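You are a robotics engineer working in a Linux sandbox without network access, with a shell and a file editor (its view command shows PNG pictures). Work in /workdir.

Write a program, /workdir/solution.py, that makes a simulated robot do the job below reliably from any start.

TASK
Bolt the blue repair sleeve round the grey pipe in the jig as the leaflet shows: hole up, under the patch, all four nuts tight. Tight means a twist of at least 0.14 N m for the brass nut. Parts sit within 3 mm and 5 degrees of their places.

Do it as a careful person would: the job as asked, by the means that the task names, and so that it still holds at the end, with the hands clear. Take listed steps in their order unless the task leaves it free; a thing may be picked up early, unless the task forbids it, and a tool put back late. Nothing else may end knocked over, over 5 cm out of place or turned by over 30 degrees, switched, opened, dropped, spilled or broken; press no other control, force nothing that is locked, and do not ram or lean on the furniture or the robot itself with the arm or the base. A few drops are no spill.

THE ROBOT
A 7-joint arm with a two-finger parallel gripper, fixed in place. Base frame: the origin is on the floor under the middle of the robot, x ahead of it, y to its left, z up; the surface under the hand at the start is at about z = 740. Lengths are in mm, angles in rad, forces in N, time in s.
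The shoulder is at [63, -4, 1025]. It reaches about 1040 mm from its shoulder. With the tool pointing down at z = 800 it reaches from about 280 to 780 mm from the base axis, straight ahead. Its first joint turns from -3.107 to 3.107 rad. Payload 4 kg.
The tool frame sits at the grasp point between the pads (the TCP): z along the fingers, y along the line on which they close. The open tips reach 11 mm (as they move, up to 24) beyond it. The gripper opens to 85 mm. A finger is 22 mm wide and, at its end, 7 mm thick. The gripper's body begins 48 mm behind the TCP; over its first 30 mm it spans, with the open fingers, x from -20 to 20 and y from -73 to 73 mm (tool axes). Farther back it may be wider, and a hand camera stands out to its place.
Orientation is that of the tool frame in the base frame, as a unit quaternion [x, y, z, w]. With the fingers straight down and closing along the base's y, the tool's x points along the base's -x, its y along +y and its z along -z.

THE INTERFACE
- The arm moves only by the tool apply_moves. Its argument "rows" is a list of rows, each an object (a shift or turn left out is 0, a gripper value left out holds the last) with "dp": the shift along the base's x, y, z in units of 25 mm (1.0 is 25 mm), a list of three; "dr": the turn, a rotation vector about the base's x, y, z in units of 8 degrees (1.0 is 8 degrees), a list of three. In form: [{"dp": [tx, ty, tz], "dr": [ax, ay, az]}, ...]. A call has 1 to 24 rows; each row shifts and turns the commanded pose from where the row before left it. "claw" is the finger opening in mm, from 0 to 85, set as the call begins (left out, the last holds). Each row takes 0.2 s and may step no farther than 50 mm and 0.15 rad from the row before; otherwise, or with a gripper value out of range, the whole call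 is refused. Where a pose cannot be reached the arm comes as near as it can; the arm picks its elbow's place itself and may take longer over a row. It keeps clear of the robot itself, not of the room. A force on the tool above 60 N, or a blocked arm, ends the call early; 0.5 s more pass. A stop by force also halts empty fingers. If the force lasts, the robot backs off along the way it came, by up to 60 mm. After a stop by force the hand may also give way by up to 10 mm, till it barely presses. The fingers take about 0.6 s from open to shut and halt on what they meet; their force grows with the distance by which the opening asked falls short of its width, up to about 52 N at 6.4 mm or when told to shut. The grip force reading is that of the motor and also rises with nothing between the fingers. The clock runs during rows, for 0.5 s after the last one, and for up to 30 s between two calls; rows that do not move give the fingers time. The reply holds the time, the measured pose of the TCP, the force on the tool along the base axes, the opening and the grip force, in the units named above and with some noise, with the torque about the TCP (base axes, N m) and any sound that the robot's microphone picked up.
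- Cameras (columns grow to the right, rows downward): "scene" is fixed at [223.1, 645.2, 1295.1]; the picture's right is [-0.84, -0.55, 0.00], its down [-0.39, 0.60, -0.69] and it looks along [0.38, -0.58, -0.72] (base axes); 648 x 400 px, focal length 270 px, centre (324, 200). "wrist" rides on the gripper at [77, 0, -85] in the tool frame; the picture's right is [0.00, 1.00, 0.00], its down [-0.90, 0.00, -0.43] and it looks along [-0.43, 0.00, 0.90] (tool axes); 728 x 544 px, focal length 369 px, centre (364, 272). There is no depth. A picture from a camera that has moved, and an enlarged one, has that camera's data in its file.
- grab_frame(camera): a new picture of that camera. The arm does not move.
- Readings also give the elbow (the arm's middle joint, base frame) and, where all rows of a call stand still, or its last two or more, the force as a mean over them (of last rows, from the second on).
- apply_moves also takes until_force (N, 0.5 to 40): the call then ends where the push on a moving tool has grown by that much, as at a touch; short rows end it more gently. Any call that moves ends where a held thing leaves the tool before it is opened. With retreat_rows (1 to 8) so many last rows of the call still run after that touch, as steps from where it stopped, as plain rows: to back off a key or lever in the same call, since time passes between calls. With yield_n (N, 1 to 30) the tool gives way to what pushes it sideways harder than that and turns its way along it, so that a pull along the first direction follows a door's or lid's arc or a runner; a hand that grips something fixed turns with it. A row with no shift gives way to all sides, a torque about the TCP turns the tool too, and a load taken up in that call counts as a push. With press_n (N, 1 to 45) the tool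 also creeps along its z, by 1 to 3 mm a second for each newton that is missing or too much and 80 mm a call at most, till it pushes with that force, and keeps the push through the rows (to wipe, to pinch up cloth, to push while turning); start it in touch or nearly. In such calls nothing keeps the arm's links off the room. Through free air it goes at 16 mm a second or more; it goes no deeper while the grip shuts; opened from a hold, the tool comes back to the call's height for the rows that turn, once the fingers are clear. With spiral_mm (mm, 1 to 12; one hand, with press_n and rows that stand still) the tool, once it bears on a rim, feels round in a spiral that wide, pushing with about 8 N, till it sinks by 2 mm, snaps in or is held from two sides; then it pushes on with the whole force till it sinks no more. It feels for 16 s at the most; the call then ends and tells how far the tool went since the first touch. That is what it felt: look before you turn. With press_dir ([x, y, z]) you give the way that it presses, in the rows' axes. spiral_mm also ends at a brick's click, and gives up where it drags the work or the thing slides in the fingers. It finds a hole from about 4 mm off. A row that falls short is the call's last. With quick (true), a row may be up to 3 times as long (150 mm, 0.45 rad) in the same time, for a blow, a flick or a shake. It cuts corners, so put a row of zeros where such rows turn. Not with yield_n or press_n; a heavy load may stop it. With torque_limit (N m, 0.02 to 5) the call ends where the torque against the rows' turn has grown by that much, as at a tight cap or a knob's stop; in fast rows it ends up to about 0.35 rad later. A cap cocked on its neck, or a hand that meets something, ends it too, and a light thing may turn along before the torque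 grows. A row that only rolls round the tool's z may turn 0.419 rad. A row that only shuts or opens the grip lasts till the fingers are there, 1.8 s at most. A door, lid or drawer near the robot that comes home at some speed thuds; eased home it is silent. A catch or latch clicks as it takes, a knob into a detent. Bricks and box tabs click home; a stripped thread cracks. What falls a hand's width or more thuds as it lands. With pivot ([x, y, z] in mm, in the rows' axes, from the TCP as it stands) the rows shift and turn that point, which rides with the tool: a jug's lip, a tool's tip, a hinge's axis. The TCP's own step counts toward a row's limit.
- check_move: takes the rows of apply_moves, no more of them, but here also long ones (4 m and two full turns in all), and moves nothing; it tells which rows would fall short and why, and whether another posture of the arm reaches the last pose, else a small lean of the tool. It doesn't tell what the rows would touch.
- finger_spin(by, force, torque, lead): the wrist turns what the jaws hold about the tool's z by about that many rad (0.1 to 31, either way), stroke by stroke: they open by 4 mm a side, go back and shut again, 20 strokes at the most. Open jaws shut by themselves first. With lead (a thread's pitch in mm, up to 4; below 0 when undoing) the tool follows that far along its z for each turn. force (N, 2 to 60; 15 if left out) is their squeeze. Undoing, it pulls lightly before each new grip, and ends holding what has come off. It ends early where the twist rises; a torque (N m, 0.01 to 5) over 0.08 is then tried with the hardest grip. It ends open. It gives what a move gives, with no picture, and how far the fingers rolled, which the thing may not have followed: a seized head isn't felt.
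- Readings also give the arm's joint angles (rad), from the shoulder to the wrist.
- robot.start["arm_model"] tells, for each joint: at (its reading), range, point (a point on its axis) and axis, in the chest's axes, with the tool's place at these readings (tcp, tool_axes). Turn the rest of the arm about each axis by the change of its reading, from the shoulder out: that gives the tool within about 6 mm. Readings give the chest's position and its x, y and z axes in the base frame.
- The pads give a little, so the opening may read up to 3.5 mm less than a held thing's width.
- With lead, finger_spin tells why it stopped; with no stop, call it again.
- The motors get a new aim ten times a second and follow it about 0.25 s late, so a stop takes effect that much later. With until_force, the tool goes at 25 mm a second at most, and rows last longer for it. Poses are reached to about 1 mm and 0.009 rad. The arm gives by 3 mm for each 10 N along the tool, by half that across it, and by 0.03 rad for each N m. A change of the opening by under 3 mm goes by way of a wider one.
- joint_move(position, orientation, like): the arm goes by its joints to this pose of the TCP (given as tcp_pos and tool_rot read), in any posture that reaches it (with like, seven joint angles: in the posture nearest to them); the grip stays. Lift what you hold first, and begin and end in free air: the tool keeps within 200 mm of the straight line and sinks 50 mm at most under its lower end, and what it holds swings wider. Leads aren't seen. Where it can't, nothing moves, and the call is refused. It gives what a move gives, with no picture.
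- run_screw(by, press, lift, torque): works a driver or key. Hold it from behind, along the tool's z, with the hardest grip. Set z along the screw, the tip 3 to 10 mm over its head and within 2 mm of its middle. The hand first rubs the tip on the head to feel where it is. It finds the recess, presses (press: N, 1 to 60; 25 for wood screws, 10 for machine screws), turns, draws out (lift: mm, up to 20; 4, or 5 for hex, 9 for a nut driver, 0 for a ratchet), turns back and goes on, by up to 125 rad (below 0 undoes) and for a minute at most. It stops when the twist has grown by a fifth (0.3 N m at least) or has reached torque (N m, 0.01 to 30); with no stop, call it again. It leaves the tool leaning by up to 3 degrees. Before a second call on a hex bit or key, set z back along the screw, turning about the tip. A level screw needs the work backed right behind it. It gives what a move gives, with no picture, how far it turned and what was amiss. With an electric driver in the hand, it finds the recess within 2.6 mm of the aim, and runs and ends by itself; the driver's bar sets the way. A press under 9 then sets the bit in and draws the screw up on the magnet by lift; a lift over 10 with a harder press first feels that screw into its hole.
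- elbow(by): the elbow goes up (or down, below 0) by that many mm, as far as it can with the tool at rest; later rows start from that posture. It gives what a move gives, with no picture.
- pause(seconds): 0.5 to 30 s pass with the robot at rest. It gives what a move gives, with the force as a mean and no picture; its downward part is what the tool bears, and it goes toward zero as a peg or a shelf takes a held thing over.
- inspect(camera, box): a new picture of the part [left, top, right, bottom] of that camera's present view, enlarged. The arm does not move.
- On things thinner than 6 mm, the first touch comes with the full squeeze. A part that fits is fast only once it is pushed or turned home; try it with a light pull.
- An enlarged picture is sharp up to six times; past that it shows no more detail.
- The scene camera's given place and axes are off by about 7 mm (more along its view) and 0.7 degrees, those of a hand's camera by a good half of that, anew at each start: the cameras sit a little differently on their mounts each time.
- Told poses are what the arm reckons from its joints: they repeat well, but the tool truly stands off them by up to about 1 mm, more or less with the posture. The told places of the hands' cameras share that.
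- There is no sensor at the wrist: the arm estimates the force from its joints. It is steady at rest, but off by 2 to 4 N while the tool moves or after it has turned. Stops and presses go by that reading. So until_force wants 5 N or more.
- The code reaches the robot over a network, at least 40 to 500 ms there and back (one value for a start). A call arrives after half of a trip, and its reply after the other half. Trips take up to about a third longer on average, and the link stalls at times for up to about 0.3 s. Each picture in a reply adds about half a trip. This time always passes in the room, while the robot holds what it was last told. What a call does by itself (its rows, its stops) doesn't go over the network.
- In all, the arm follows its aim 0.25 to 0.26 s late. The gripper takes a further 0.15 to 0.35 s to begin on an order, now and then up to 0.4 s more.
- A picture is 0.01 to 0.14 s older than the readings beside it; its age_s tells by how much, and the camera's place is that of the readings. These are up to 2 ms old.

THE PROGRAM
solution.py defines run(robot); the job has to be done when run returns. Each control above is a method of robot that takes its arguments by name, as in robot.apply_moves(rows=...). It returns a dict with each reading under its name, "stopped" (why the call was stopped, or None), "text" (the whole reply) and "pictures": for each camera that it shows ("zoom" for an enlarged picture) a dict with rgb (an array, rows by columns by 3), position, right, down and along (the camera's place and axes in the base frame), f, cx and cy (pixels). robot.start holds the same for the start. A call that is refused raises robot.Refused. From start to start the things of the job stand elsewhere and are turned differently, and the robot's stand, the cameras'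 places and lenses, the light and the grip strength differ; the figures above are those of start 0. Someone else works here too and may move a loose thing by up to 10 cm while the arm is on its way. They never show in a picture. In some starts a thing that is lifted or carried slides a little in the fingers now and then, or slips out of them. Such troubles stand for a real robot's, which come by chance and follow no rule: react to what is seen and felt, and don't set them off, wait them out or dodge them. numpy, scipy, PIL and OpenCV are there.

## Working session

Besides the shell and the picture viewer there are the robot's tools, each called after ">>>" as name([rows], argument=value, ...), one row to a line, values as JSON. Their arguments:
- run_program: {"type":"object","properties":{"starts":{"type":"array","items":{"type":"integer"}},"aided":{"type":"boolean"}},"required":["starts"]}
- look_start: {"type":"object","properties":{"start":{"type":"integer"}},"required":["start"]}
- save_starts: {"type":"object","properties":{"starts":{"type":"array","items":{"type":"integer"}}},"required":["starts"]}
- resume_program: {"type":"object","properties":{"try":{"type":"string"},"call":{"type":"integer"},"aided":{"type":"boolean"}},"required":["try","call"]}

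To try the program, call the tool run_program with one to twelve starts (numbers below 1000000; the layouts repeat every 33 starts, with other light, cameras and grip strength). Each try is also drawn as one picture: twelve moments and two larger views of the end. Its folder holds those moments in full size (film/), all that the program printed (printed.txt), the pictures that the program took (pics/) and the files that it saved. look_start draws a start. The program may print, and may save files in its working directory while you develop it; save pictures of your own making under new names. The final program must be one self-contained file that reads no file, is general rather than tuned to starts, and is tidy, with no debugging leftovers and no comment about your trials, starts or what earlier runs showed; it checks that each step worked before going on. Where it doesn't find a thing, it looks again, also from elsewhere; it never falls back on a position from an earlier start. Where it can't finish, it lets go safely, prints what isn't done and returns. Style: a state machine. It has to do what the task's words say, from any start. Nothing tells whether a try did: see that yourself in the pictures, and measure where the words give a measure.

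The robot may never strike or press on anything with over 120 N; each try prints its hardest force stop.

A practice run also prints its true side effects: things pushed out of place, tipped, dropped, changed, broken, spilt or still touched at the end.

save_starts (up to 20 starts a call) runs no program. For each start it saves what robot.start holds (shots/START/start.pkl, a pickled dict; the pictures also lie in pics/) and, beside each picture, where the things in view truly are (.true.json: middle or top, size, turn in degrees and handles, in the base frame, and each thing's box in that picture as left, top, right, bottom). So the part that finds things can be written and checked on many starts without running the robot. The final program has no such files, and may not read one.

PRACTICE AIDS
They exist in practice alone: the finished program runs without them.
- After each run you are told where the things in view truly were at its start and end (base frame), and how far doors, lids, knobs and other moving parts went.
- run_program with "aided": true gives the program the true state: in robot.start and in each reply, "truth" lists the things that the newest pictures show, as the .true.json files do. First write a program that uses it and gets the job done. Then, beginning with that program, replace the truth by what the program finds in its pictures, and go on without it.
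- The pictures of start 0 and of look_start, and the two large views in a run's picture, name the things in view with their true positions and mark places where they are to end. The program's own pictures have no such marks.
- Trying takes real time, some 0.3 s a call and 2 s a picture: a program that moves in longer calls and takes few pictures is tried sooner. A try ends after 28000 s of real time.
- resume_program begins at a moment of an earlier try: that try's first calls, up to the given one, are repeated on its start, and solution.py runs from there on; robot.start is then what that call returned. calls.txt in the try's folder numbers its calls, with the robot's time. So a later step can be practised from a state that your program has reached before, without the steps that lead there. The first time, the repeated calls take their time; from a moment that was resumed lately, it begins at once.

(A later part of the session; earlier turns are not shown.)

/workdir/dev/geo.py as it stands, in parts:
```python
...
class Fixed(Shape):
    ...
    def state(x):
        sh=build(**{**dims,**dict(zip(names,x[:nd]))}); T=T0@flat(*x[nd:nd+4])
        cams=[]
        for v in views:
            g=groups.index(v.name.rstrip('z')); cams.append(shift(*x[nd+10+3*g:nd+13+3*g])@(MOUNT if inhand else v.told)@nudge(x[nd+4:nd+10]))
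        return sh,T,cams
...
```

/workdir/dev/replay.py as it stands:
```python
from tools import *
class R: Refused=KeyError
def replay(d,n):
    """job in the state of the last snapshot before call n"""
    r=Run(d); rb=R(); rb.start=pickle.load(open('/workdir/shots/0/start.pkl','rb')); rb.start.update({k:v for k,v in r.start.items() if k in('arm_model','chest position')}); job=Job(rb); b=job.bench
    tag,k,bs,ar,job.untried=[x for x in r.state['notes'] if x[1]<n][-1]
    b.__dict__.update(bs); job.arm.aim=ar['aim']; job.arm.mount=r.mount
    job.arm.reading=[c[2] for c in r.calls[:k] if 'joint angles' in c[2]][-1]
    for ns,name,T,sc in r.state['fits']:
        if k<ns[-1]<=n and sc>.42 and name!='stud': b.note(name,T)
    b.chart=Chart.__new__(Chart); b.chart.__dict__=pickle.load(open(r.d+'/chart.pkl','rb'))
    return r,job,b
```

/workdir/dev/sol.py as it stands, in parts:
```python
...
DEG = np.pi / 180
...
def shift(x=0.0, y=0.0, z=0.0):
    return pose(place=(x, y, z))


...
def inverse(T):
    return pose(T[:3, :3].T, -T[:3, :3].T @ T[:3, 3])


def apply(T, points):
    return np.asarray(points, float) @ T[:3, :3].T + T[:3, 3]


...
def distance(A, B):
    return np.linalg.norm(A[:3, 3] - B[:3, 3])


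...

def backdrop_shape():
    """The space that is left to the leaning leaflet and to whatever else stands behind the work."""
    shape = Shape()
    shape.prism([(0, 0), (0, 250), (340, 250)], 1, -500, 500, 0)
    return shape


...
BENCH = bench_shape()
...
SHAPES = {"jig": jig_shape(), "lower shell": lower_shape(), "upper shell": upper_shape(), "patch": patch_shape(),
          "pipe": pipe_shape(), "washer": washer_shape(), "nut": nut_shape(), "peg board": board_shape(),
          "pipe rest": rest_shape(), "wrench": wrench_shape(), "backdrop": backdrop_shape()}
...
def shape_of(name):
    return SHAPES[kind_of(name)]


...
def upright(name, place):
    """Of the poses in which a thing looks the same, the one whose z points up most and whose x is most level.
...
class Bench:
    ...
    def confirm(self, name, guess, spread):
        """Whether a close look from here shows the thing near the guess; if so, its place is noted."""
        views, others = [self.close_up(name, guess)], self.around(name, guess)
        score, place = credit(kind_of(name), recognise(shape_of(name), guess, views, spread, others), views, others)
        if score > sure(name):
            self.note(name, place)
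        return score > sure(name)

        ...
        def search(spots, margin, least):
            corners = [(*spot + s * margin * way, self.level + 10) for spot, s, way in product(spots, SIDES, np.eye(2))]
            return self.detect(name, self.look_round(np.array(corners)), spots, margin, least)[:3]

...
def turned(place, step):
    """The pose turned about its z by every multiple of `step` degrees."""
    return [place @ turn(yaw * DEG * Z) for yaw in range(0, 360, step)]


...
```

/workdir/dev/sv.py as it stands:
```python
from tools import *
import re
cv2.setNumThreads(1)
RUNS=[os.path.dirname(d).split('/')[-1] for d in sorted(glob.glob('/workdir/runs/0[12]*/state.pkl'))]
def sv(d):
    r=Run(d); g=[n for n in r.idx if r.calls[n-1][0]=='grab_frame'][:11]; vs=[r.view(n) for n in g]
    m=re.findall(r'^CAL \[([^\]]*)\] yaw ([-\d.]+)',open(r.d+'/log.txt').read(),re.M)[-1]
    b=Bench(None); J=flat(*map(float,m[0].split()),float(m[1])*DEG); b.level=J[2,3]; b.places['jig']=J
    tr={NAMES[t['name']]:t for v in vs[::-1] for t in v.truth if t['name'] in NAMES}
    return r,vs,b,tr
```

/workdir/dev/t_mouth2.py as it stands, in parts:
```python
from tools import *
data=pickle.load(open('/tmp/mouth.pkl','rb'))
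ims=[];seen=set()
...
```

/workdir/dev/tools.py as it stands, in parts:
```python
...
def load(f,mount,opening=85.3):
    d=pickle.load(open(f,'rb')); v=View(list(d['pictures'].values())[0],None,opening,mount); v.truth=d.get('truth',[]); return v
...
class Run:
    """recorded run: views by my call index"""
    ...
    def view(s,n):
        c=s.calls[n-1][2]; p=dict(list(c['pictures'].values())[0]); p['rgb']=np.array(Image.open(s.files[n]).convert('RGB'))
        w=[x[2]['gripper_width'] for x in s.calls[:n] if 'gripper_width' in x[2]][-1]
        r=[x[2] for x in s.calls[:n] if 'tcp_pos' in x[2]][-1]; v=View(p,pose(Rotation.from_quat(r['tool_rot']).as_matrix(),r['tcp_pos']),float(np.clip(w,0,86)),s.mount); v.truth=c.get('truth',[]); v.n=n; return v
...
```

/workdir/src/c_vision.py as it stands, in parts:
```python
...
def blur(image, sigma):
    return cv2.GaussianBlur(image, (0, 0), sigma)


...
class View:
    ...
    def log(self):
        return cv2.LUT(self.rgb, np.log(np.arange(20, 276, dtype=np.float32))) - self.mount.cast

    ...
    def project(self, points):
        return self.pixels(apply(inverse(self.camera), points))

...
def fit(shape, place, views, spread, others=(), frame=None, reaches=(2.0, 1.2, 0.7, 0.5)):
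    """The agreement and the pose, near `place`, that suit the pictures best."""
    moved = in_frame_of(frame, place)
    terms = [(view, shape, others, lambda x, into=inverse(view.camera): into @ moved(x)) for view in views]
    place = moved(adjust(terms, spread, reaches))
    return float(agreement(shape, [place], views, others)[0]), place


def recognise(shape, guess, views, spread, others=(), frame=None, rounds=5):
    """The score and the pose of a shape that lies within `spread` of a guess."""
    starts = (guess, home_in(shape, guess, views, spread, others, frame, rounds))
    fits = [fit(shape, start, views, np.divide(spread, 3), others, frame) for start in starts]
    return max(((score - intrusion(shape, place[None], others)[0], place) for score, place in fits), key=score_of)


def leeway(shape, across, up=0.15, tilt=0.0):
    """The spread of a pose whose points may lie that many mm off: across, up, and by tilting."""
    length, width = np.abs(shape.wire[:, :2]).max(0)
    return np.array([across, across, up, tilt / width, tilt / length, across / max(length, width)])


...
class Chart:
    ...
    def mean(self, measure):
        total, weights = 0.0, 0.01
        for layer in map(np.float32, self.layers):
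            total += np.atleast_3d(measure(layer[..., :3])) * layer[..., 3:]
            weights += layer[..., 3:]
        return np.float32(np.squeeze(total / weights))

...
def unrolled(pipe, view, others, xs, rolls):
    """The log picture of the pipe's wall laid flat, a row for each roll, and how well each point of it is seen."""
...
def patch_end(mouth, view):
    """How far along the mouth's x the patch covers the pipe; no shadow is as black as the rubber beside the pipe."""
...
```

```bash
cd /workdir/dev; export OMP_NUM_THREADS=1 OPENBLAS_NUM_THREADS=1; cat > t_mouth3.py <<'E'
from tools import *
data=pickle.load(open('/tmp/mouth.pkl','rb'))
from collections import defaultdict
o=defaultdict(list); E=[]
for d in data:
    P=d['places']; m=d['mouth']
    oth=lambda *ns:[(BENCH,shift(z=d['level']-3))]+[(shape_of(n),p) for n,p in P.items() if n not in ns+('backdrop',) and distance(p,m)<220]
    sc,jig=fit(SHAPES['jig'],P['jig'],[d['wide'],d['view']],(1,1,1,0,0,0),oth('jig'))
    m2=jig@inverse(P['jig'])@m
    row=[]
    for mm in (m,m2):
        s,pipe=recognise(SHAPES['pipe'],mm,[d['wide']],leeway(SHAPES['pipe'],3),oth('pipe'))
        row+=[patch_end(mm,d['view'])-28-d['tr']['patch'][0],(inverse(mm)@pipe)[0,3]-d['tr'][' pipe'][0]]
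    print(d['s'],d['n'],d['side'],'p',d['tr']['patch'][0],'%.2f'%sc,(inverse(m)@m2)[:3,3],np.array(row)) if d['tr']['patch'][0]>=2 or d['s']==224 else 0
    E.append(row+[d['tr']['patch'][0]])
E=np.array(E); k=E[:,4]>=2
print(E[k][:,[0,2]].mean(0),E[k][:,[0,2]].std(0),E[:,[1,3]].mean(0),E[:,[1,3]].std(0))
E
timeout 550 python3 t_mouth3.py
```

```text
95 159 -1 p 3.0 0.64 [ 0.09 -0.24  0.07] [0.4  0.21 0.3  0.12]
95 202 -1 p 2.0 0.63 [ 0.07  0.01 -0.  ] [1.1  0.18 1.   0.11]
95 245 -1 p 2.0 0.64 [ 0.11 -0.26  0.06] [0.6  0.67 0.6  0.57]
95 290 -1 p 3.0 0.64 [ 0.1  -0.23 -0.15] [0.2  0.79 0.   0.67]
95 303 -1 p 3.0 0.64 [-0.06 -0.25  0.03] [-0.1   0.63  0.    0.7 ]
95 316 -1 p 3.0 0.63 [ 0.07 -0.31 -0.08] [0.1  0.7  0.   0.62]
60 153 -1 p 3.0 0.65 [ 0.35 -0.19 -0.19] [ 1.1   0.83  0.7  -0.03]
60 196 -1 p 3.0 0.65 [ 0.37 -0.14 -0.21] [ 0.9   0.27  0.4  -0.13]
60 241 -1 p 3.0 0.65 [ 0.35 -0.26 -0.31] [1.4  1.21 0.8  0.3 ]
60 284 -1 p 4.0 0.64 [ 0.33  0.02 -0.08] [1.3  1.4  0.9  0.61]
60 297 -1 p 4.0 0.63 [ 0.29 -0.12 -0.17] [1.3  1.32 0.9  1.01]
60 310 -1 p 4.0 0.62 [ 0.14 -0.34 -0.16] [1.1  1.13 0.9  0.96]
341 215 1 p 3.0 0.68 [-0.04  0.16 -0.23] [0.2  0.35 0.1  0.32]
341 316 1 p 2.0 0.66 [ 0.14  0.18 -0.13] [0.2  0.36 0.   0.17]
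341 329 1 p 2.0 0.66 [ 0.12  0.04 -0.22] [0.2  0.97 0.   0.17]
341 342 1 p 2.0 0.67 [ 0.14  0.12 -0.24] [0.3  0.37 0.   0.2 ]
191 179 -1 p 3.0 0.68 [-0.12  0.1  -0.35] [0.4  0.3  0.3  0.36]
191 222 -1 p 2.0 0.68 [-0.12  0.1  -0.34] [1.1  0.15 1.   0.21]
224 214 1 p 2.0 0.66 [-0.1  -0.15 -0.38] [ 0.5  -0.26  0.4  -0.2 ]
224 218 -1 p -2.0 0.63 [-0.   -0.05 -0.51] [3.2  0.53 2.9  0.47]
224 257 1 p -1.0 0.65 [-0.2  -0.16 -0.3 ] [ 0.5  -0.15  0.5   0.01]
224 261 -1 p 1.0 0.63 [ 0.24 -0.24 -0.32] [1.9  1.1  1.4  0.24]
224 300 1 p -2.0 0.66 [-0.07 -0.17 -0.43] [ 0.9  -0.26  0.6  -0.24]
224 304 -1 p 2.0 0.62 [ 0.13 -0.11 -0.24] [0.6  1.23 0.4  1.04]
224 343 1 p -1.0 0.65 [-0.11 -0.12 -0.41] [0.5  2.09 0.3  0.24]
224 347 -1 p 1.0 0.62 [ 0.1   0.01 -0.02] [1.6  0.14 1.4  0.05]
224 356 1 p -1.0 0.66 [-0.18 -0.24 -0.37] [0.3  1.82 0.3  0.19]
224 360 -1 p 1.0 0.63 [ 0.03 -0.14 -0.11] [1.6  0.75 1.4  0.67]
224 369 1 p -1.0 0.66 [-0.13 -0.09 -0.36] [ 0.4   0.22 -0.2   0.3 ]
224 373 -1 p 1.0 0.62 [ 0.01 -0.13  0.  ] [1.5  0.69 1.5  0.64]
88 188 1 p 4.0 0.66 [ 0.02 -0.38 -0.51] [ 0.7   0.    0.3  -0.12]
88 231 1 p 6.0 0.64 [-0.1  -0.29 -0.08] [-0.2   0.04 -0.3   0.14]
56 176 -1 p 2.0 0.63 [-0.1   0.07 -0.49] [0.7  1.06 0.5  1.09]
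56 262 -1 p 2.0 0.63 [-0.04  0.27 -0.14] [0.8  1.19 0.7  0.73]
56 305 -1 p 2.0 0.62 [-0.3   0.14 -0.46] [ 1.1   0.14  1.   -0.08]
56 318 -1 p 2.0 0.62 [ 0.16  0.23 -0.36] [ 1.5   0.17  1.   -0.04]
56 331 -1 p 2.0 0.61 [ 0.23  0.09 -0.39] [ 1.5   0.71  1.   -0.07]
[0.7  0.48] [0.49 0.4 ] [0.48 0.25] [0.59 0.35]
```

```bash
cd /workdir; cat src/g_hand.py; cat dev/t_seam.py | head -40; grep -h -E "SEAM" runs/022_start341/log.txt
```

```text
# ---------------------------------------------------------------- picking and placing

APPROACH = 55.0

# How far over its seat a part is clear of all that stands round it.
RISE = {"lower shell": 12, "pipe": 18, "patch": 31, "upper shell": 35, "washer": 14, "nut": 5}


class Hand:
    """Takes parts and puts them down."""

    def __init__(self, bench):
        self.bench, self.arm = bench, bench.arm
        self.grip = None
        self.origin = None
        self.blocked = []
        self.tipped = []

    @property
    def gripping(self):
        return self.arm.reading["gripper_force"] > 6 and self.arm.opening > 1.5

    def failures(self, tool):
        """How often the fingers have been in vain at about that pose."""
        return sum(distance(tool, bad) < 14 and abs(tool[:3, 1] @ bad[:3, 1]) > 0.95 for bad in self.blocked)

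    def fresh(self, goal):
        """Whether no tipped part has been set down at about that pose before, which would mean going in circles."""
        return not any(distance(goal, old) < 30 and np.linalg.norm(turn_between(goal, old)) < 1 for old in self.tipped)

    def room(self, tool, opening, others):
        """The room that the hand has at a pose and on its way to it, up to 3 mm; below 0 if it cannot be there."""
        if -tool[2, 2] < np.cos(57 * DEG) or not self.arm.reaches(tool):
            return -1.0
        room = 3.0 if lowest(hand_at(tool, opening)) > self.bench.level else -1.0
        way = [(tool @ shift(z=-back), opening) for back in (0, 15, 35)]
        way += [(raised(tool @ shift(z=-APPROACH), up), min(opening + 20, FULLY_OPEN)) for up in (0, 45)]
        for stage in way:
            if room > 0:
                room = clearance(hand_at(*stage), others, room)
        return room

    def plan(self, name, goals, grips):
        """The best of the grips on a part, and the one of goals(grip) to take it to; None if no grip will do."""
        arm, place, others = self.arm, self.bench.places[name], self.bench.others(name)
        roll, rooms, options, tried = arm.roll(), {}, [], set()

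        def room(tool, opening):
            key = (*tool.round(2).flat, opening)
            if key not in rooms:
                rooms[key] = self.room(tool, opening, others)
            return rooms[key]

        for grip in grips:
            tool = place @ grip.hold
            if tool[2, 2] > -0.5:
                continue
            cost = grip.cost + abs(arm.roll(tool) - roll) + 30 * self.failures(tool)
            options += [(cost + extra, needed, grip, tool) for needed, extra in ((3.0, 0), (1.5, 10), (0.4, 30))]
        for _, needed, grip, tool in sorted(options, key=score_of):
            if room(tool, grip.opening) >= needed and id(grip) not in tried:
                tried.add(id(grip))
                if self.room(tool, grip.opening, [(shape_of(name), place)]) < 0.4:
                    continue
                for goal in sorted(goals(grip), key=lambda goal: abs(arm.roll(goal @ grip.hold) - arm.roll(tool))):
                    if room(raised(goal, max(grip.drop, 0)) @ grip.hold, grip.opening) > 0.2:
                        return grip, goal
        return None

    def rake(self, name):
        """Draws a part out of a tight spot, pressing on its top with the shut fingers; tells whether they got at it."""
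        def gap(way, up, limit):
            return clearance([(shape, shift(*way + up * Z) @ place)], others, limit)

        arm, bench, random = self.arm, self.bench, np.random.default_rng(len(self.blocked))
        shape, place, others = shape_of(name), bench.places[name], bench.others(name)
        points = apply(place, shape.wire)
        top = points[points[:, 2] > points[:, 2].max() - (8 if name in PARTS else 1.5)]
        ways = np.array([apply(turn(yaw * DEG * Z), 22 * X) for yaw in range(0, 360, 15)])
        free = np.cumprod([[gap(share * way, 2, 1) > 0 for share in (0.3, 0.6, 1)] for way in ways], axis=1).sum(1)
        ways = list(ways[free == free.max()])
        ways.sort(key=lambda way: way @ unit(place[:3, 3] - arm.shoulder) / 4 - gap(way, 12, 12) - gap(way, 30, 30))
        for daring in np.linspace(0, 3, 1500).clip(0, 1):
            way = ways[int(len(ways) * daring * random.random() ** 3)]
            spot = top.mean(0) + daring * (random.choice(top) - top.mean(0))
            x, y, *lean = daring * random.uniform(-1, 1, 5) * [8.5, 4, 0.12, 0.12, 0]
            tool = pointing(random.uniform(-np.pi, np.pi), lean, spot) @ shift(x, y, -tip_reach(0))
            tool = arm.within_reach(shift(*-way) @ arm.within_reach(shift(*way) @ tool, spot + way), spot)
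            if not self.failures(tool) and all(self.room(shift(*k * way) @ tool, 0, others) > 0.3 for k in (0, 1)):
                self.blocked.append(tool)
                bench.travel(arm.within_reach(tool @ shift(z=-APPROACH)), 0)
                arm.feel(tool @ shift(z=4), 6)
                arm.move(*(shift(*k * way - 3 * Z) @ arm.tool for k in (0, 1)), step=4)
                self.let_go()
                bench.doubt(name, shift(*way) @ place, place)
                return True
        return False

    def reach_for(self, name, planner):
        """Brings the open fingers round a part, by a plan that is made anew after each look; gives the goal."""
        arm, bench = self.arm, self.bench
        seen = False
        for _ in range(8):
            place, plan = bench.find(name), planner()
            misses = sum(distance(place, tool) < 40 for tool in self.blocked)
            if (plan is None or plan[0].makeshift and misses % 3 == 2) and self.rake(name):
                continue
            if plan is None:
                raise Stuck(f"no grip on the {name} is free")
            self.grip, goal = plan
            tool = place @ self.grip.hold
            above = arm.within_reach(tool @ shift(z=-APPROACH))
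            if seen and distance(arm.aim, above) < 15 and np.linalg.norm(turn_between(arm.aim, above)) < 0.3:
                arm.fly([above, arm.within_reach(tool @ shift(z=10 - APPROACH))], claw=self.grip.opening)
                arm.feel(raised(tool, -self.grip.press), 10)
                if distance(arm.tool, tool) > 2.5 + self.grip.press / 2:
                    self.blocked.append(tool)
                    raise Trouble(f"the fingers met something on their way to the {name}")
                return goal
            bench.travel(above, min(self.grip.opening + 20, FULLY_OPEN))
            seen = bench.confirm(name, place, leeway(shape_of(name), 4, 0.15 + 4 * np.hypot(*place[:2, 2])))
            seen = seen or bench.hidden(name, place)
            if not seen:
                bench.doubt(name)
        raise Trouble(f"the {name} is not where it was seen")

    def check_hold(self):
        """Looks how the part sits in the fingers, as it may have slid; gives its pose."""
        bench, name = self.bench, self.bench.held
        if not self.gripping:
            raise Trouble(f"the {name} has left the fingers")
        shape, view = shape_of(name), bench.close_up(name, self.arm.tool @ bench.in_hand)
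        guess, tips = view.hand @ bench.in_hand, view.hand @ shift(z=tip_reach(self.arm.opening) - 4)
        others = bench.around(name, guess)
        score, place = fit(shape, guess, [view], (1, 1, 0.05, 0.003, 0.003, 0.02), others, tips)
        for spread in ((3, 1, 3, 0.02, 0.1, 0.05), (10, 1, 8, 0.02, 0.4, 0.05)):
            slid = recognise(shape, guess, [view], spread, others, tips, rounds=7)
            if min(slid[0], agreement(shape, [place, slid[1]], [view], others)[1]) > score + 0.08:
                score, place = slid
        if score < sure(name) - 0.08:
            if self.grip.makeshift or bench.hidden(name, guess):
                return guess
            raise Trouble(f"the {name} does not sit well in the fingers")
        bench.in_hand = inverse(view.hand) @ place
        return place

    def take(self, name):
        """Closes the fingers, which brings the part midway between them."""
        arm, bench = self.arm, self.bench
        arm.claw(self.grip.width - 8)
        if not -4 < arm.opening - self.grip.width < 1.5:
            self.blocked.append(arm.tool)
            raise Trouble(f"the fingers did not close on the {name}")
        self.origin = bench.places[name]
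        before = inverse(arm.tool) @ self.origin
        bench.held, bench.in_hand = name, shift(y=-(before @ self.grip.hold)[1, 3]) @ before
        bench.pegged.pop(name, None)

    def tool_for(self, place, height):
        """The tool pose that holds the part that high over a place."""
        return raised(place, height) @ inverse(self.bench.in_hand)

    def lift(self):
        """Lifts the part straight up, or out of a tight spot the way that the fingers came."""
        back = self.arm.within_reach(raised(self.arm.aim @ shift(z=-30), 2))
        self.arm.move(back if self.grip.makeshift else raised(self.arm.aim, 16), step=8)

    def carry(self, goal):
        """Brings the held part well over the goal, and gives the height from which it is to be lowered with care."""
        height = max(RISE[kind_of(self.bench.held)], self.grip.drop + 5)
        self.bench.travel(self.arm.within_reach(self.tool_for(goal, height + 16)))
        return height

    def put(self, goal):
        """Carries the held part to the goal and lowers it; if it catches, tries again a little to each side."""
        arm, bench, name = self.arm, self.bench, self.bench.held
        self.lift()
        self.check_hold()
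        height = self.carry(goal)
        if name not in PARTS and sideways(goal, bench.places["jig"]) < 40:
            goal = bench.onto_stud(goal)
        for aside in ((0, 0), (0, 0), (1.3, 0), (-1.3, 0), (0, 1.3), (0, -1.3)):
            self.check_hold()
            arm.move(arm.within_reach(self.tool_for(shift(*aside) @ goal, height)), step=6)
            arm.feel(self.tool_for(shift(*aside) @ goal, self.grip.drop), 8)
            if self.grip.makeshift:
                return
            part = self.check_hold()
            over = part[2, 3] - goal[2, 3]
            if sideways(part, goal) < (1.4 if name in NUTS else 2.5) and over < 2 + max(self.grip.drop, 0):
                return
            arm.fly([raised(arm.aim, max(height - over, 5))], step=8)
        raise Trouble(f"the {name} does not go down into its place")

    def twist(self, goal):
        """Turns the held part where it lies; for a long turn it is lifted a little."""
        twist = turn_between(goal, self.arm.aim @ self.bench.in_hand)
        angle = np.linalg.norm(twist)
        stages = [about(goal[:3, 3], share * twist) @ goal for share in np.linspace(1, 0, 3 + int(angle / 0.13))]
        self.arm.move(*(self.tool_for(stage, 8 * ramp(angle, 12 * DEG, 30 * DEG)) for stage in stages),
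                      step=8, torque_limit=1.5)
        self.arm.feel(self.tool_for(goal, 0), 8)

    def tuck(self, mouth):
        """Feels for the pipe with the shut fingers, and goes along just over it to push the patch into the sleeve."""
        arm, spot = self.arm, apply(mouth, (52, 0, PIPE_RADIUS))
        tools = [pointing(yaw_of(mouth) + flip, place=spot) @ shift(z=-tip_reach(0)) for flip in (0, np.pi)]
        tool = arm.within_reach(min(tools, key=lambda tool: abs(arm.roll(tool))), spot)
        self.bench.travel(arm.within_reach(tool @ shift(z=-APPROACH)), 0)
        arm.feel(tool @ shift(z=4), 6)
        over = raised(arm.tool, 1.2)
        arm.move(over)
        arm.feel(shift(*-13 * mouth[:3, 0]) @ over, 8)
        arm.move(raised(over, 2))
        self.let_go()

    def let_go(self):
        """Opens the fingers and backs them out."""
        arm, bench = self.arm, self.bench
        if bench.held:
            bench.note(bench.held, arm.tool @ bench.in_hand)
        bench.held = None
        if self.gripping:
            arm.claw(max(arm.opening + 4.5, self.grip.opening))
        if arm.aim[2, 3] < bench.level + 150:
            arm.fly([arm.within_reach(arm.aim @ shift(z=-back)) for back in (20, APPROACH)], step=15)

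    def release(self, goal):
        """Lets the part go and sees where it stays; one that is set down tipped may topple."""
        bench, name = self.bench, self.bench.held
        self.let_go()
        place = upright(name, goal)
        if place[2, 2] > 0.99:
            bench.verify(name, place, leeway(shape_of(name), 3, 0.3, 1.5 if name == "patch" else 0.2))
        else:
            self.tipped.append(goal)
            bench.doubt(name)

    def transfer(self, name, planner, mover):
        goal = self.reach_for(name, planner)
        self.take(name)
        mover(goal)
        self.release(goal)

    def empty(self):
        """After trouble: sets down what the fingers still hold, where it came from or else where it is."""
        arm, bench, name = self.arm, self.bench, self.bench.held
        origin, self.origin = self.origin, None
        if name and not self.gripping:
            bench.doubt(name, bench.places[name], arm.tool)
            bench.held = None
            arm.claw(self.grip.opening)
        elif name and origin is not None:
            if sideways(arm.tool @ bench.in_hand, origin) > 4:
                self.lift()
                self.carry(raised(origin, 10))
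            arm.feel(raised(arm.aim, origin[2, 3] - (arm.aim @ bench.in_hand)[2, 3] - 2), 8)
        elif name:
            arm.feel(raised(arm.aim, bench.level - arm.aim[2, 3]), 8)
        self.let_go()
from tools import *
import re
def cases(run):
  for d in sorted(glob.glob(f'/workdir/runs/{run}*')):
    L=open(d+'/log.txt').read().split('\n')
    if not any(l.startswith('SEAM') for l in L): continue
    r=Run(d); oth=[(shape_of(k),T) for k,T in r.state['places'].items() if k in('jig','lower shell','upper shell')]
    for i,l in enumerate(L):
        if l.startswith('SEAM'):
            n=int(re.search(r'#(\d+)',l)[1]); v=r.view(n); t=[t for t in v.truth if 'grey pipe' in t['name']][0]
            T=upright('pipe',[f[2] for f in r.state['fits'] if f[1]=='pipe' and f[0][-1]<n][-1])
            sc,T=fit(SHAPES['pipe'],T,[v],(0,1,0.1,0,0,0.005),oth); yield f'{d[-2:]}#{n}',v,T,oth,t['tilt']
if __name__=='__main__':
    out=[];ims=[]
    for d,v,T,oth,tt in cases('011'):
        log,w=unrolled(T,v,oth,np.arange(-72,-30,.25),np.arange(-50,50.1,.5)*DEG); out.append((d,tt,log,w))
        g=log.mean(2); g=cv2.blur(g,(9,1)); g=g-cv2.GaussianBlur(g,(1,0),0,sigmaY=12)
        im=cv2.cvtColor(np.clip(128+g/np.percentile(np.abs(g[:,:140]),95)*90,0,255).astype(np.uint8).T[::-1].copy(),cv2.COLOR_GRAY2BGR); im[-8:,[85,100,115]]=(0,0,255); im[:,-1]=0
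        cv2.putText(im,f'{d} {tt}',(2,150),0,.4,(0,255,255),1); ims.append(im)
    pickle.dump(out,open('/tmp/seam.pkl','wb'))
    while len(ims)%7: ims.append(ims[0]*0)
    cv2.imwrite('/workdir/pics/m.png',np.vstack([np.hstack(ims[i:i+7]) for i in range(0,len(ims),7)]))
SEAM 3.5 truth [555.0, 179.0, 772.0] -90 tilt 1 d=41.9 #198
SEAM -1.5 truth [555.0, 180.0, 772.0] -90 tilt 5 d=42.3 #212
SEAM None truth [555.0, 181.0, 772.0] -90 tilt 7 d=41.9 #241
SEAM None truth [555.0, 178.0, 772.0] -90 tilt 7 d=41.6 #255
SEAM None truth [555.0, 179.0, 772.0] -90 tilt 7 d=41.7 #284
SEAM None truth [555.0, 180.0, 772.0] -90 tilt 8 d=41.6 #313
SEAM None truth [555.0, 180.0, 772.0] -90 tilt 8 d=41.8 #326
SEAM None truth [555.0, 180.0, 772.0] -90 tilt 8 d=41.6 #339
```

```bash
cd /workdir/dev; export OMP_NUM_THREADS=1 OPENBLAS_NUM_THREADS=1; grep -n -B1 -A8 "seam_roll" hooks*.py x5.py | head -50; cat > t_seam2.py <<'E'
from tools import *
import re
out=[]
for d in sorted(glob.glob('/workdir/runs/01[5789]_*')+glob.glob('/workdir/runs/02[12]_*')):
    if not os.path.exists(d+'/log.txt'): continue
    L=open(d+'/log.txt').read().split('\n')
    if not any(l.startswith('SEAM') for l in L): continue
    r=Run(d); oth=[(shape_of(k),T) for k,T in r.state['places'].items() if k in('jig','lower shell','upper shell')]
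    for i,l in enumerate(L):
        if l.startswith('SEAM'):
            n=int(re.search(r'#(\d+)',l)[1]); m=re.search(r'tilt (\d+)',l)
            if not m or n-1 not in r.files or n-2 not in r.files: continue
            T=upright('pipe',[f[2] for f in r.state['fits'] if f[1]=='pipe' and f[0][-1]<n-1][-1])
            st=[]
            for k in (n-1,n):
                v=r.view(k); P=fit(SHAPES['pipe'],T,[v],(0,1,0.1,0,0,0.005),oth)[1]
                along=min((-41,41),key=lambda a:np.linalg.norm(v.project(apply(P,(a,0,7)))-v.size/2))
                st.append(unrolled(P@shift(along),v,oth,np.arange(-12,12,.25)*np.sign(along),np.arange(-50,50.1,.5)*DEG)[0])
            out.append(dict(run=os.path.basename(d),n=n,tilt=int(m[1]),said=l.split()[1],logs=st))
pickle.dump(out,open('/tmp/seam2.pkl','wb'))
from itertools import groupby
for k,g in groupby(out,lambda o:o['run']): print(k,' '.join('%s/%d'%(o['said'],o['tilt']) for o in g))
E
timeout 550 python3 t_seam2.py
```

```text
hooks2.py-59-_wrap(None,'hole_roll',lambda o,t,pipe,*a:log('ROLL',None if o is None else round(o/DEG,1),tru('pipe',pipe)))
hooks2.py:60:_wrap(None,'seam_roll',lambda o,t,st:log('SEAM',None if o is None else round(o/DEG,1),tru('pipe',st[0][0]),'#%d'%STATE['last']))
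hooks2.py-61-_wrap(Job,'screw',lambda o,t,s,name,tq:log('SCREWED',name,tq))
hooks2.py-62-_wrap(None,'fit',lambda o,t,*a,**k:STATE.update(fit=o))
hooks2.py-63-def _stud(o,t,s,goal):
hooks2.py-64-    sc,T=STATE['fit']; STATE['fits'].append(([STATE['last']],'stud',T,sc))
hooks2.py-65-    lo=[x for x in s.arm.robot.truth if x['name']=='studded lower shell']; tr=''
hooks2.py-66-    if lo:
hooks2.py-67-        P=apply(flat(*lo[0]['centre'],lo[0]['yaw']*DEG),[(*q,0) for q in STUDS])[:,:2]-o[:2,3]; tr=P[np.linalg.norm(P,axis=1).argmin()]
hooks2.py-68-    log(f'STUD {sc:.2f} shift {(T-goal)[:2,3]} truth-found {tr} #{STATE["last"]}')
019_start298 -7.5/8 0.0/0
019_start299 7.5/8 3.0/2
019_start300 -6.0/8 -2.5/2
019_start301 -8.5/8 1.5/1
019_start303 7.5/8 -0.5/1
019_start304 -8.5/7 1.5/1
019_start306 7.0/8 0.5/1
019_start307 7.0/8 0.0/1
019_start309 8.0/7 0.5/1
019_start311 8.5/8 0.5/0
021_start125 -7.0/8 0.0/0
021_start158 7.5/7 0.0/0
021_start54 7.0/8 -0.5/0
021_start55 7.5/8 0.0/0
021_start58 -7.5/8 -0.5/0
021_start59 -7.5/7 -0.5/0
021_start61 -7.0/8 -6.0/6
021_start62 6.5/8 2.5/2
021_start63 -7.5/8 -0.5/1
021_start92 -8.5/8 -1.0/1
022_start191 1.5/2 6.5/8 2.0/2 2.0/1 7.5/8 1.0/1 1.0/1 0.5/1
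022_start224 4.0/4 -1.0/0 6.5/7 -0.5/0 2.0/2 1.5/2 5.0/5 -1.5/1 -2.0/1 -1.5/1
022_start341 3.5/1 -1.5/5 None/7 None/7 None/7 None/8 None/8 None/8
022_start56 -0.5/1 0.0/1 1.0/0 0.5/0 1.0/1 0.5/0 0.0/1 -1.0/1 0.0/1
022_start60 2.5/2 5.0/5 -2.5/2 -2.5/2 -1.0/1 -5.0/5 -0.5/0 -0.5/0 -0.5/0
022_start88 2.5/2 5.0/5 2.5/3 7.0/8 3.5/3 0.0/0 2.5/3 0.0/0 -0.5/0 -1.0/0
022_start95 1.0/2 1.5/2 -2.0/2 -5.0/4 -2.0/2 -1.5/1 -1.0/0 -1.0/0 -0.5/0
```

```bash
cd /workdir/dev; export OMP_NUM_THREADS=1 OPENBLAS_NUM_THREADS=1; cat > t_seam3.py <<'E'
from tools import *
out=pickle.load(open('/tmp/seam2.pkl','rb'))
sel=[o for o in out if '341' in o['run']][:3]+[o for o in out if 'start299' in o['run']]+[o for o in out if 'start300' in o['run']][:1]+[o for o in out if 'start95' in o['run']][:1]
cols=[]
for o in sel:
    rows=[]
    for log in o['logs']:
        g=log.mean(2); h=cv2.blur(g,(9,1)); h=h-cv2.GaussianBlur(h,(1,0),0,sigmaY=12)
        a=np.clip(np.exp(log)-20,0,255).astype(np.uint8).transpose(1,0,2)[...,::-1]
        b=cv2.cvtColor(np.clip(128+h/np.percentile(np.abs(h),95)*90,0,255).astype(np.uint8).T.copy(),cv2.COLOR_GRAY2BGR); b[-8:,[85,100,115]]=(0,0,255)
        rows+=[a,b]
    im=cv2.resize(np.vstack(rows),None,fx=1,fy=1.5); im[:,-1]=0
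    cv2.putText(im,'%s %s/%d'%(o['run'][-3:],o['said'],o['tilt']),(2,15),0,.5,(0,255,255),1); cols.append(im)
cv2.imwrite('/workdir/pics/m.png',np.hstack(cols))
E
python3 t_seam3.py
```

```text
(no output)
```

View /workdir/pics/m.png

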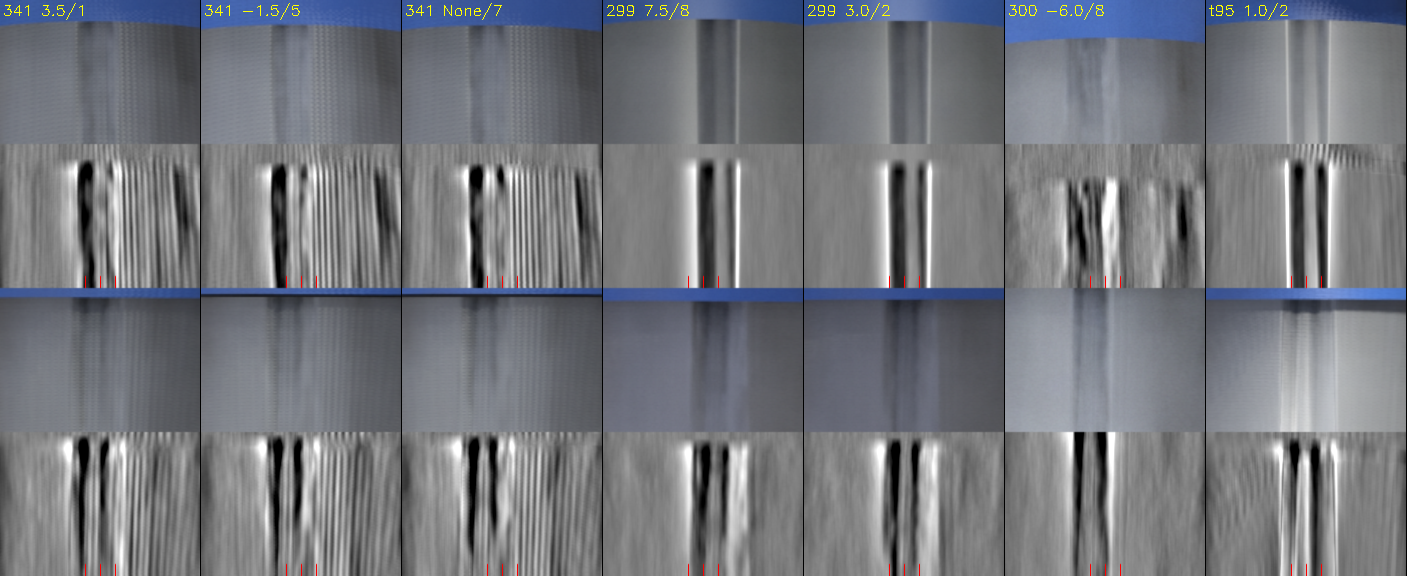

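```bash
cd /workdir/dev; export OMP_NUM_THREADS=1 OPENBLAS_NUM_THREADS=1; cat > t_seam4.py <<'E'
from tools import *
out=pickle.load(open('/tmp/seam2.pkl','rb'))
def est(logs,sig,pw,order,halves,bes=8):
    rolls, middles, match = np.arange(-40, 40.1, 0.5), np.arange(-12, 12.1, 0.5), 0
    apart = np.abs(middles[:, None] - rolls)
    strips = [(apart <= half, (apart > half) & (apart <= half + bes)) for half in halves]
    for log in logs:
        log=log[20:-20,24:72]
        soft = cv2.GaussianBlur(log.mean(2), (0, 0), 4, sigmaY=sig)
        for _ in range(order): soft=np.gradient(soft,axis=0)
        streaks = np.abs(soft) ** pw + 1e-6
        streaks = np.mean(streaks / streaks.mean(0), axis=1)
        match += np.max([on @ streaks / on.sum(1) - beside @ streaks / beside.sum(1) for on, beside in strips], axis=0)
    return middles[match.argmax()], match.max()/2
tr=np.array([o['tilt']*(-1 if '341' in o['run'] else np.sign(float(o['said']))) for o in out]); k=np.array(['341' in o['run'] for o in out])
R=[]
for sig,pw,order,halves in product((1.5,2.5,3,3.5,4.5),(.5,1),(1,2),((13,16),(14,17),(15,18))):
    e=np.array([est(o['logs'],sig,pw,order,halves) for o in out]); d=e[:,0]-tr
    R.append((np.sqrt(np.mean(d**2)),'%s rms %.2f max %.1f | 341 max %.1f | minscore %.2f 341 %.2f'%((sig,pw,order,halves),np.sqrt(np.mean(d[~k]**2)),abs(d[~k]).max(),abs(d[k]).max(),e[~k,1].min(),e[k,1].min())))
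for r in sorted(R)[:14]: print(r[1])
print([r[1] for r in R if r[1].startswith('(1.5, 0.5, 2, (13')])
E
timeout 300 python3 t_seam4.py
```

```text
(2.5, 1, 2, (14, 17)) rms 0.68 max 1.5 | 341 max 2.0 | minscore 1.55 341 1.06
(2.5, 0.5, 2, (14, 17)) rms 0.69 max 1.5 | 341 max 2.0 | minscore 0.86 341 0.60
(2.5, 0.5, 2, (15, 18)) rms 0.70 max 2.5 | 341 max 1.5 | minscore 0.84 341 0.58
(3, 1, 2, (14, 17)) rms 0.80 max 2.0 | 341 max 2.0 | minscore 1.49 341 1.33
(2.5, 1, 2, (15, 18)) rms 0.79 max 3.0 | 341 max 1.5 | minscore 1.53 341 1.08
(3, 0.5, 2, (15, 18)) rms 0.80 max 3.0 | 341 max 1.5 | minscore 0.89 341 0.72
(3, 1, 2, (15, 18)) rms 0.83 max 3.5 | 341 max 1.5 | minscore 1.49 341 1.31
(3, 0.5, 2, (14, 17)) rms 0.86 max 2.0 | 341 max 2.0 | minscore 0.88 341 0.75
(3.5, 0.5, 2, (15, 18)) rms 0.90 max 3.0 | 341 max 1.0 | minscore 0.87 341 0.76
(2.5, 1, 2, (13, 16)) rms 0.87 max 2.0 | 341 max 1.5 | minscore 1.45 341 1.02
(3.5, 1, 2, (15, 18)) rms 0.90 max 3.0 | 341 max 1.5 | minscore 1.39 341 1.39
(1.5, 0.5, 1, (13, 16)) rms 0.72 max 2.0 | 341 max 3.5 | minscore 0.39 341 0.35
(1.5, 1, 1, (13, 16)) rms 0.76 max 4.0 | 341 max 3.5 | minscore 0.92 341 0.62
(2.5, 0.5, 2, (13, 16)) rms 0.97 max 2.5 | 341 max 1.5 | minscore 0.79 341 0.59
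['(1.5, 0.5, 2, (13, 16)) rms 0.69 max 2.0 | 341 max 20.0 | minscore 0.60 341 0.21']
```

```bash
cd /workdir/dev; export OMP_NUM_THREADS=1 OPENBLAS_NUM_THREADS=1; grep -n "sigmaY\|for half in" ../src/c_vision.py; cat > t_pipe2.py <<'E'
from replay import *
import re
E=[]
for d in sorted(glob.glob('/workdir/runs/019_*')+glob.glob('/workdir/runs/021_*')):
    for l in open(d+'/log.txt'):
        if l.startswith('SEAM'):
            n=int(l.split('#')[1]); T=eval(re.search(r'truth (\[[^]]*\])',l)[1]); r,job,b=replay(d,n-3)
            v=r.view(n-2); b.close_up=lambda *a:v; row=[]
            for refit in (0,1):
                if refit: j0=b.places['jig']; ok=b.confirm('jig',j0,leeway(SHAPES['jig'],2,2)*[1,1,1,1,1,0])
                seat=max(turned(job.seat('pipe'),180),key=lambda s:(inverse(s)@v.camera)[0,3])
                b.confirm('pipe',seat,leeway(SHAPES['pipe'],3)); Jy=round((seat[1,3]-30)/50)*50+30
                row.append((inverse(seat)@b.places['pipe'])[0,3]-(T[1]-Jy)*np.sign(seat[1,0]))
            print(d[-12:],n,ok,(b.places['jig']-j0)[:3,3],np.array(row),flush=True); E.append(row)
print(np.mean(E,0),np.std(E,0))
E
timeout 550 python3 t_pipe2.py | tail -42
```

```text
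573:    strips = [(apart <= half, (apart > half) & (apart <= half + 8)) for half in (13, 16)]
576:        soft = cv2.GaussianBlur(log.mean(2), (0, 0), 4, sigmaY=1.5)
019_start298 366 True [ 0.12 -0.05 -0.55] [1.03 0.56]
019_start298 380 True [-0.02 -0.04 -0.41] [0.39 0.15]
019_start299 438 True [-0.15  0.1   0.15] [0.55 0.73]
019_start299 452 True [0.08 0.29 0.18] [1.2  1.05]
019_start300 569 True [0.14 0.23 0.18] [1.02 0.87]
019_start300 583 True [-0.07  0.22 -0.06] [1.51 1.1 ]
019_start301 324 True [-0.27 -0.24 -0.16] [0.05 0.17]
019_start301 338 True [-0.17 -0.05 -0.19] [0.26 0.17]
019_start303 327 True [-0.16  0.09  0.07] [-0.23 -0.24]
019_start303 341 True [-0.06  0.04  0.09] [0.16 0.16]
019_start304 349 True [-0.18  0.08 -0.16] [0.97 0.64]
019_start304 363 True [-0.07 -0.05 -0.2 ] [1.2  1.08]
019_start306 332 True [ 0.34  0.03 -0.36] [1.25 0.91]
019_start306 346 True [ 0.37  0.28 -0.38] [1.19 0.74]
019_start307 411 True [-0.25 -0.28 -0.26] [0.42 0.5 ]
019_start307 425 True [-0.08 -0.23 -0.47] [0.23 0.13]
019_start309 319 True [ 0.33  0.17 -0.2 ] [0.52 0.22]
019_start309 333 True [ 0.26  0.14 -0.32] [1.05 0.66]
019_start311 325 True [-0.09  0.14 -0.2 ] [0.73 0.32]
019_start311 339 True [-0.05  0.17 -0.32] [0.79 0.27]
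021_start125 377 True [-0.03 -0.06 -0.21] [-0.1 -0.1]
021_start125 391 True [-0.01 -0.23 -0.2 ] [0.61 0.81]
021_start158 379 True [0.13 0.   0.05] [0.46 0.68]
021_start158 393 True [0.22 0.2  0.03] [ 0.29 -0.04]
/021_start54 399 True [-0.32  0.33 -0.53] [ 0.77 -0.12]
/021_start54 413 True [-0.42  0.29 -0.41] [0.94 0.3 ]
/021_start55 321 True [0.23 0.28 0.13] [0.27 0.11]
/021_start55 335 True [ 0.2  -0.03  0.09] [0.92 1.19]
/021_start58 356 True [-0.01 -0.18  0.04] [-0.11  0.1 ]
/021_start58 370 True [-0.2  -0.14 -0.18] [0.33 0.32]
/021_start59 382 True [ 0.2   0.04 -0.33] [1.06 0.81]
/021_start59 396 True [ 0.14  0.01 -0.14] [ 0.09 -0.02]
/021_start61 328 True [ 0.16 -0.07 -0.04] [0.55 0.52]
/021_start61 342 True [ 0.31 -0.24 -0.11] [0.81 0.92]
/021_start62 340 True [-0.07  0.2  -0.17] [0.51 0.15]
/021_start62 354 True [-0.05  0.03 -0.14] [0.9  0.69]
/021_start63 363 True [ 0.22  0.18 -0.2 ] [1.23 0.92]
/021_start63 377 True [ 0.15 -0.14 -0.14] [0.61 0.71]
/021_start92 383 True [-0.29 -0.34 -0.41] [0.88 0.85]
/021_start92 397 True [-0.08 -0.23 -0.34] [0.46 0.4 ]
[0.64 0.48] [0.42 0.38]
```

```bash
cd /workdir; head -40 runs/022_start337/log.txt | cut -c1-200; cat dev/t_sv.py
```

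```text
===== survey 0.0 #0
  #1 apply_moves {'rows': 1} t 1.3 [502.1, 121.3, 1044.8] F [-0.9, -0.5, 0.5] T [0.07, -0.13, 0.02] w 85.2 0.1  {'mean force': [-0.7, -0.39, 0.4]}
  #2 joint_move {'position': [494.48544766710944, 80.97704302368254, 1022.351813989846], 'like': [0.1, 0.5, 0, 1.4, 0, 1.3, 1.2], 'orientation': [0.7775280443259253, 0.6288482649150762, 3.850585073888
  #3 apply_moves {'rows': 4, 'claw': 85.0} t 7.8 [494.4, 80.8, 1022.5] F [-1.0, -1.2, 3.8] T [0.39, -0.4, 0.28] w 85.2 0.1  {'mean force': [-1.23, -1.23, 3.6]}
  #4 grab_frame 
  #5 apply_moves {'rows': 9, 'claw': 85.0} t 10.5 [486.0, 271.2, 1022.5] F [0.9, -0.7, 3.2] T [0.32, 0.06, 0.17] w 85.2 0.0  {'mean force': [0.42, -0.4, 3.64]}
  #6 grab_frame 
  #7 apply_moves {'rows': 8, 'claw': 85.0} t 13.1 [480.7, 459.5, 1022.4] F [1.0, -0.6, 4.1] T [0.12, 0.06, 0.14] w 85.2 0.1  {'mean force': [0.41, 0.11, 4.47]}
  #8 grab_frame 
  #9 apply_moves {'rows': 7, 'claw': 85.0} t 15.4 [447.0, 602.8, 1018.3] F [-0.5, 0.3, 2.8] T [0.0, -0.11, 0.12] w 85.2 0.0  {'mean force': [-0.53, 1.18, 2.5]}
  #10 grab_frame 
  #11 apply_moves {'rows': 24, 'claw': 85.0} t 21.3 [626.2, 517.9, 1004.3] F [-1.1, -1.6, 2.1] T [0.41, -0.24, 0.2] w 85.2 0.2  
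  #12 apply_moves {'rows': 2, 'claw': 85.0} t 22.4 [626.2, 518.0, 1004.2] F [-1.0, -1.9, 2.8] T [0.4, -0.2, 0.23] w 85.2 0.0  {'mean force': [-1.37, -1.67, 2.69]}
  #13 grab_frame 
  #14 apply_moves {'rows': 7, 'claw': 85.0} t 24.8 [653.0, 384.7, 1017.6] F [0.1, -0.7, 6.2] T [0.26, 0.03, 0.09] w 85.2 0.0  {'mean force': [-0.35, -1.34, 6.1]}
  #15 grab_frame 
  #16 apply_moves {'rows': 7, 'claw': 85.0} t 27.1 [675.5, 235.0, 1021.6] F [-0.2, -1.2, 6.0] T [0.22, -0.12, 0.17] w 85.2 0.1  {'mean force': [0.4, -1.34, 5.38]}
  #17 grab_frame 
  #18 apply_moves {'rows': 8, 'claw': 85.0} t 29.7 [679.1, 68.7, 1022.3] F [-3.1, 0.6, 4.2] T [0.06, -0.49, -0.01] w 85.2 0.1  {'mean force': [-2.92, 0.27, 4.04]}
  #19 grab_frame 
REGISTER bias [-1.07 -0.09 -0.14] told [-0.07 -0.06  0.07]
DETECT jig [0.42, 0.09, 0.09, 0.09] [651.8 381.2 740.2] yaw 90.0 tilt 0.0  7.6s
CAL [653.5 380.3 738.4] yaw 90.3 tilt 0.0 0.55 mount [-1.05 -3.43  1.46] [-0.21  0.02 -0.31] 0.5s
  #20 apply_moves {'rows': 13, 'claw': 85.0} t 41.4 [647.8, 396.1, 899.7] F [-1.4, -0.7, 4.6] T [0.21, -0.35, 0.09] w 85.2 0.0  {'mean force': [-2.04, -0.36, 4.4]}
  #21 grab_frame 
  #22 inspect [269, 124, 464, 270]
  #23 apply_moves {'rows': 20, 'claw': 85.0} t 46.7 [640.1, 368.0, 899.2] F [-2.1, -0.9, 3.9] T [0.2, -0.44, 0.15] w 85.2 0.2  {'mean force': [-1.86, -0.55, 4.31]}
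  #24 grab_frame 
  #25 inspect [252, 112, 473, 277]
  #26 apply_moves {'rows': 20, 'claw': 85.0} t 51.9 [666.8, 369.7, 899.4] F [1.2, 0.9, 1.6] T [-0.17, 0.25, 0.11] w 85.2 0.0  {'mean force': [1.12, 0.41, 1.91]}
  #27 grab_frame 
  #28 inspect [255, 115, 469, 275]
CAL [653.5 379.9 739.8] yaw 90.2 tilt 0.0 0.62 mount [-1.   -3.31  1.2 ] [-0.2   0.06 -0.21] 1.1s
DETECT peg board [0.54] [493.5 379.2 739.9] yaw 90.1 tilt 0.0 truth [495.0, 380.0, 755.0] -90 tilt 0 d=1.7 1.2s
DETECT wrench [0.68] [743.5 185.5 739.8] yaw 89.8 tilt 0.0 truth [745.0, 185.0, 760.0] -90 tilt 0 d=1.6 0.9s
DETECT pipe rest [0.38, 0.09, 0.06, -0.0] [658.0 580.5 740.0] yaw -0.0 tilt 0.0 truth [660.0, 580.0, 752.0] 0 tilt 0 d=2.1 6.8s
DETECT lower shell [0.53, 0.5, 0.21, 0.2] [563.7 183.6 739.9] yaw 0.9 tilt 1.0 truth [564.0, 184.0, 766.0] 1 tilt 0 d=0.5 101.4s
  #29 apply_moves {'rows': 9, 'claw': 85.0} t 85.0 [576.2, 175.2, 925.8] F [-2.5, -1.4, 1.9] T [0.22, -0.4, -0.01] w 85.2 0.0  {'mean force': [-1.64, -1.65, 1.29]}
  #30 inspect [250, 108, 479, 279]
  #31 apply_moves {'rows': 20, 'claw': 85.0} t 90.0 [551.1, 178.5, 925.5] F [-0.2, -0.9, 3.7] T [0.55, -0.2, 0.09] w 85.2 0.1  {'mean force': [-0.27, -0.81, 4.22]}
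from sv import *
names=sys.argv[1].split(',')
rs=RUNS[int(sys.argv[2])::2] if len(sys.argv[2])==1 else [x for x in RUNS if x.split('start')[1] in sys.argv[2:]]
for d in rs:
    r,vs,b,tr=sv(d); out=d.split('start')[1]
    for n in ("peg board","wrench","pipe rest","lower shell","upper shell","pipe","patch"):
        if n in names:
            t0=time.time(); f=list(detect_large(n,vs,b.level,WORKSPACE,0,b.around(n)))
            dd=[np.linalg.norm(P[:2,3]-tr[n]['centre'][:2]) for s,P in f]
            out+=f' {n.replace(" ","_")} {max([s for (s,P),x in zip(f,dd) if x<8],default=0):.2f} {max([s for (s,P),x in zip(f,dd) if x>=8 and x<80],default=0):.2f} {max([s for (s,P),x in zip(f,dd) if x>=80],default=0):.2f} {time.time()-t0:.0f}'
        if n in tr and n!='pipe': b.note(n,flat(*tr[n]['centre'][:2],b.level+standing(n),tr[n]['yaw']*DEG))
    print(out,flush=True)
```

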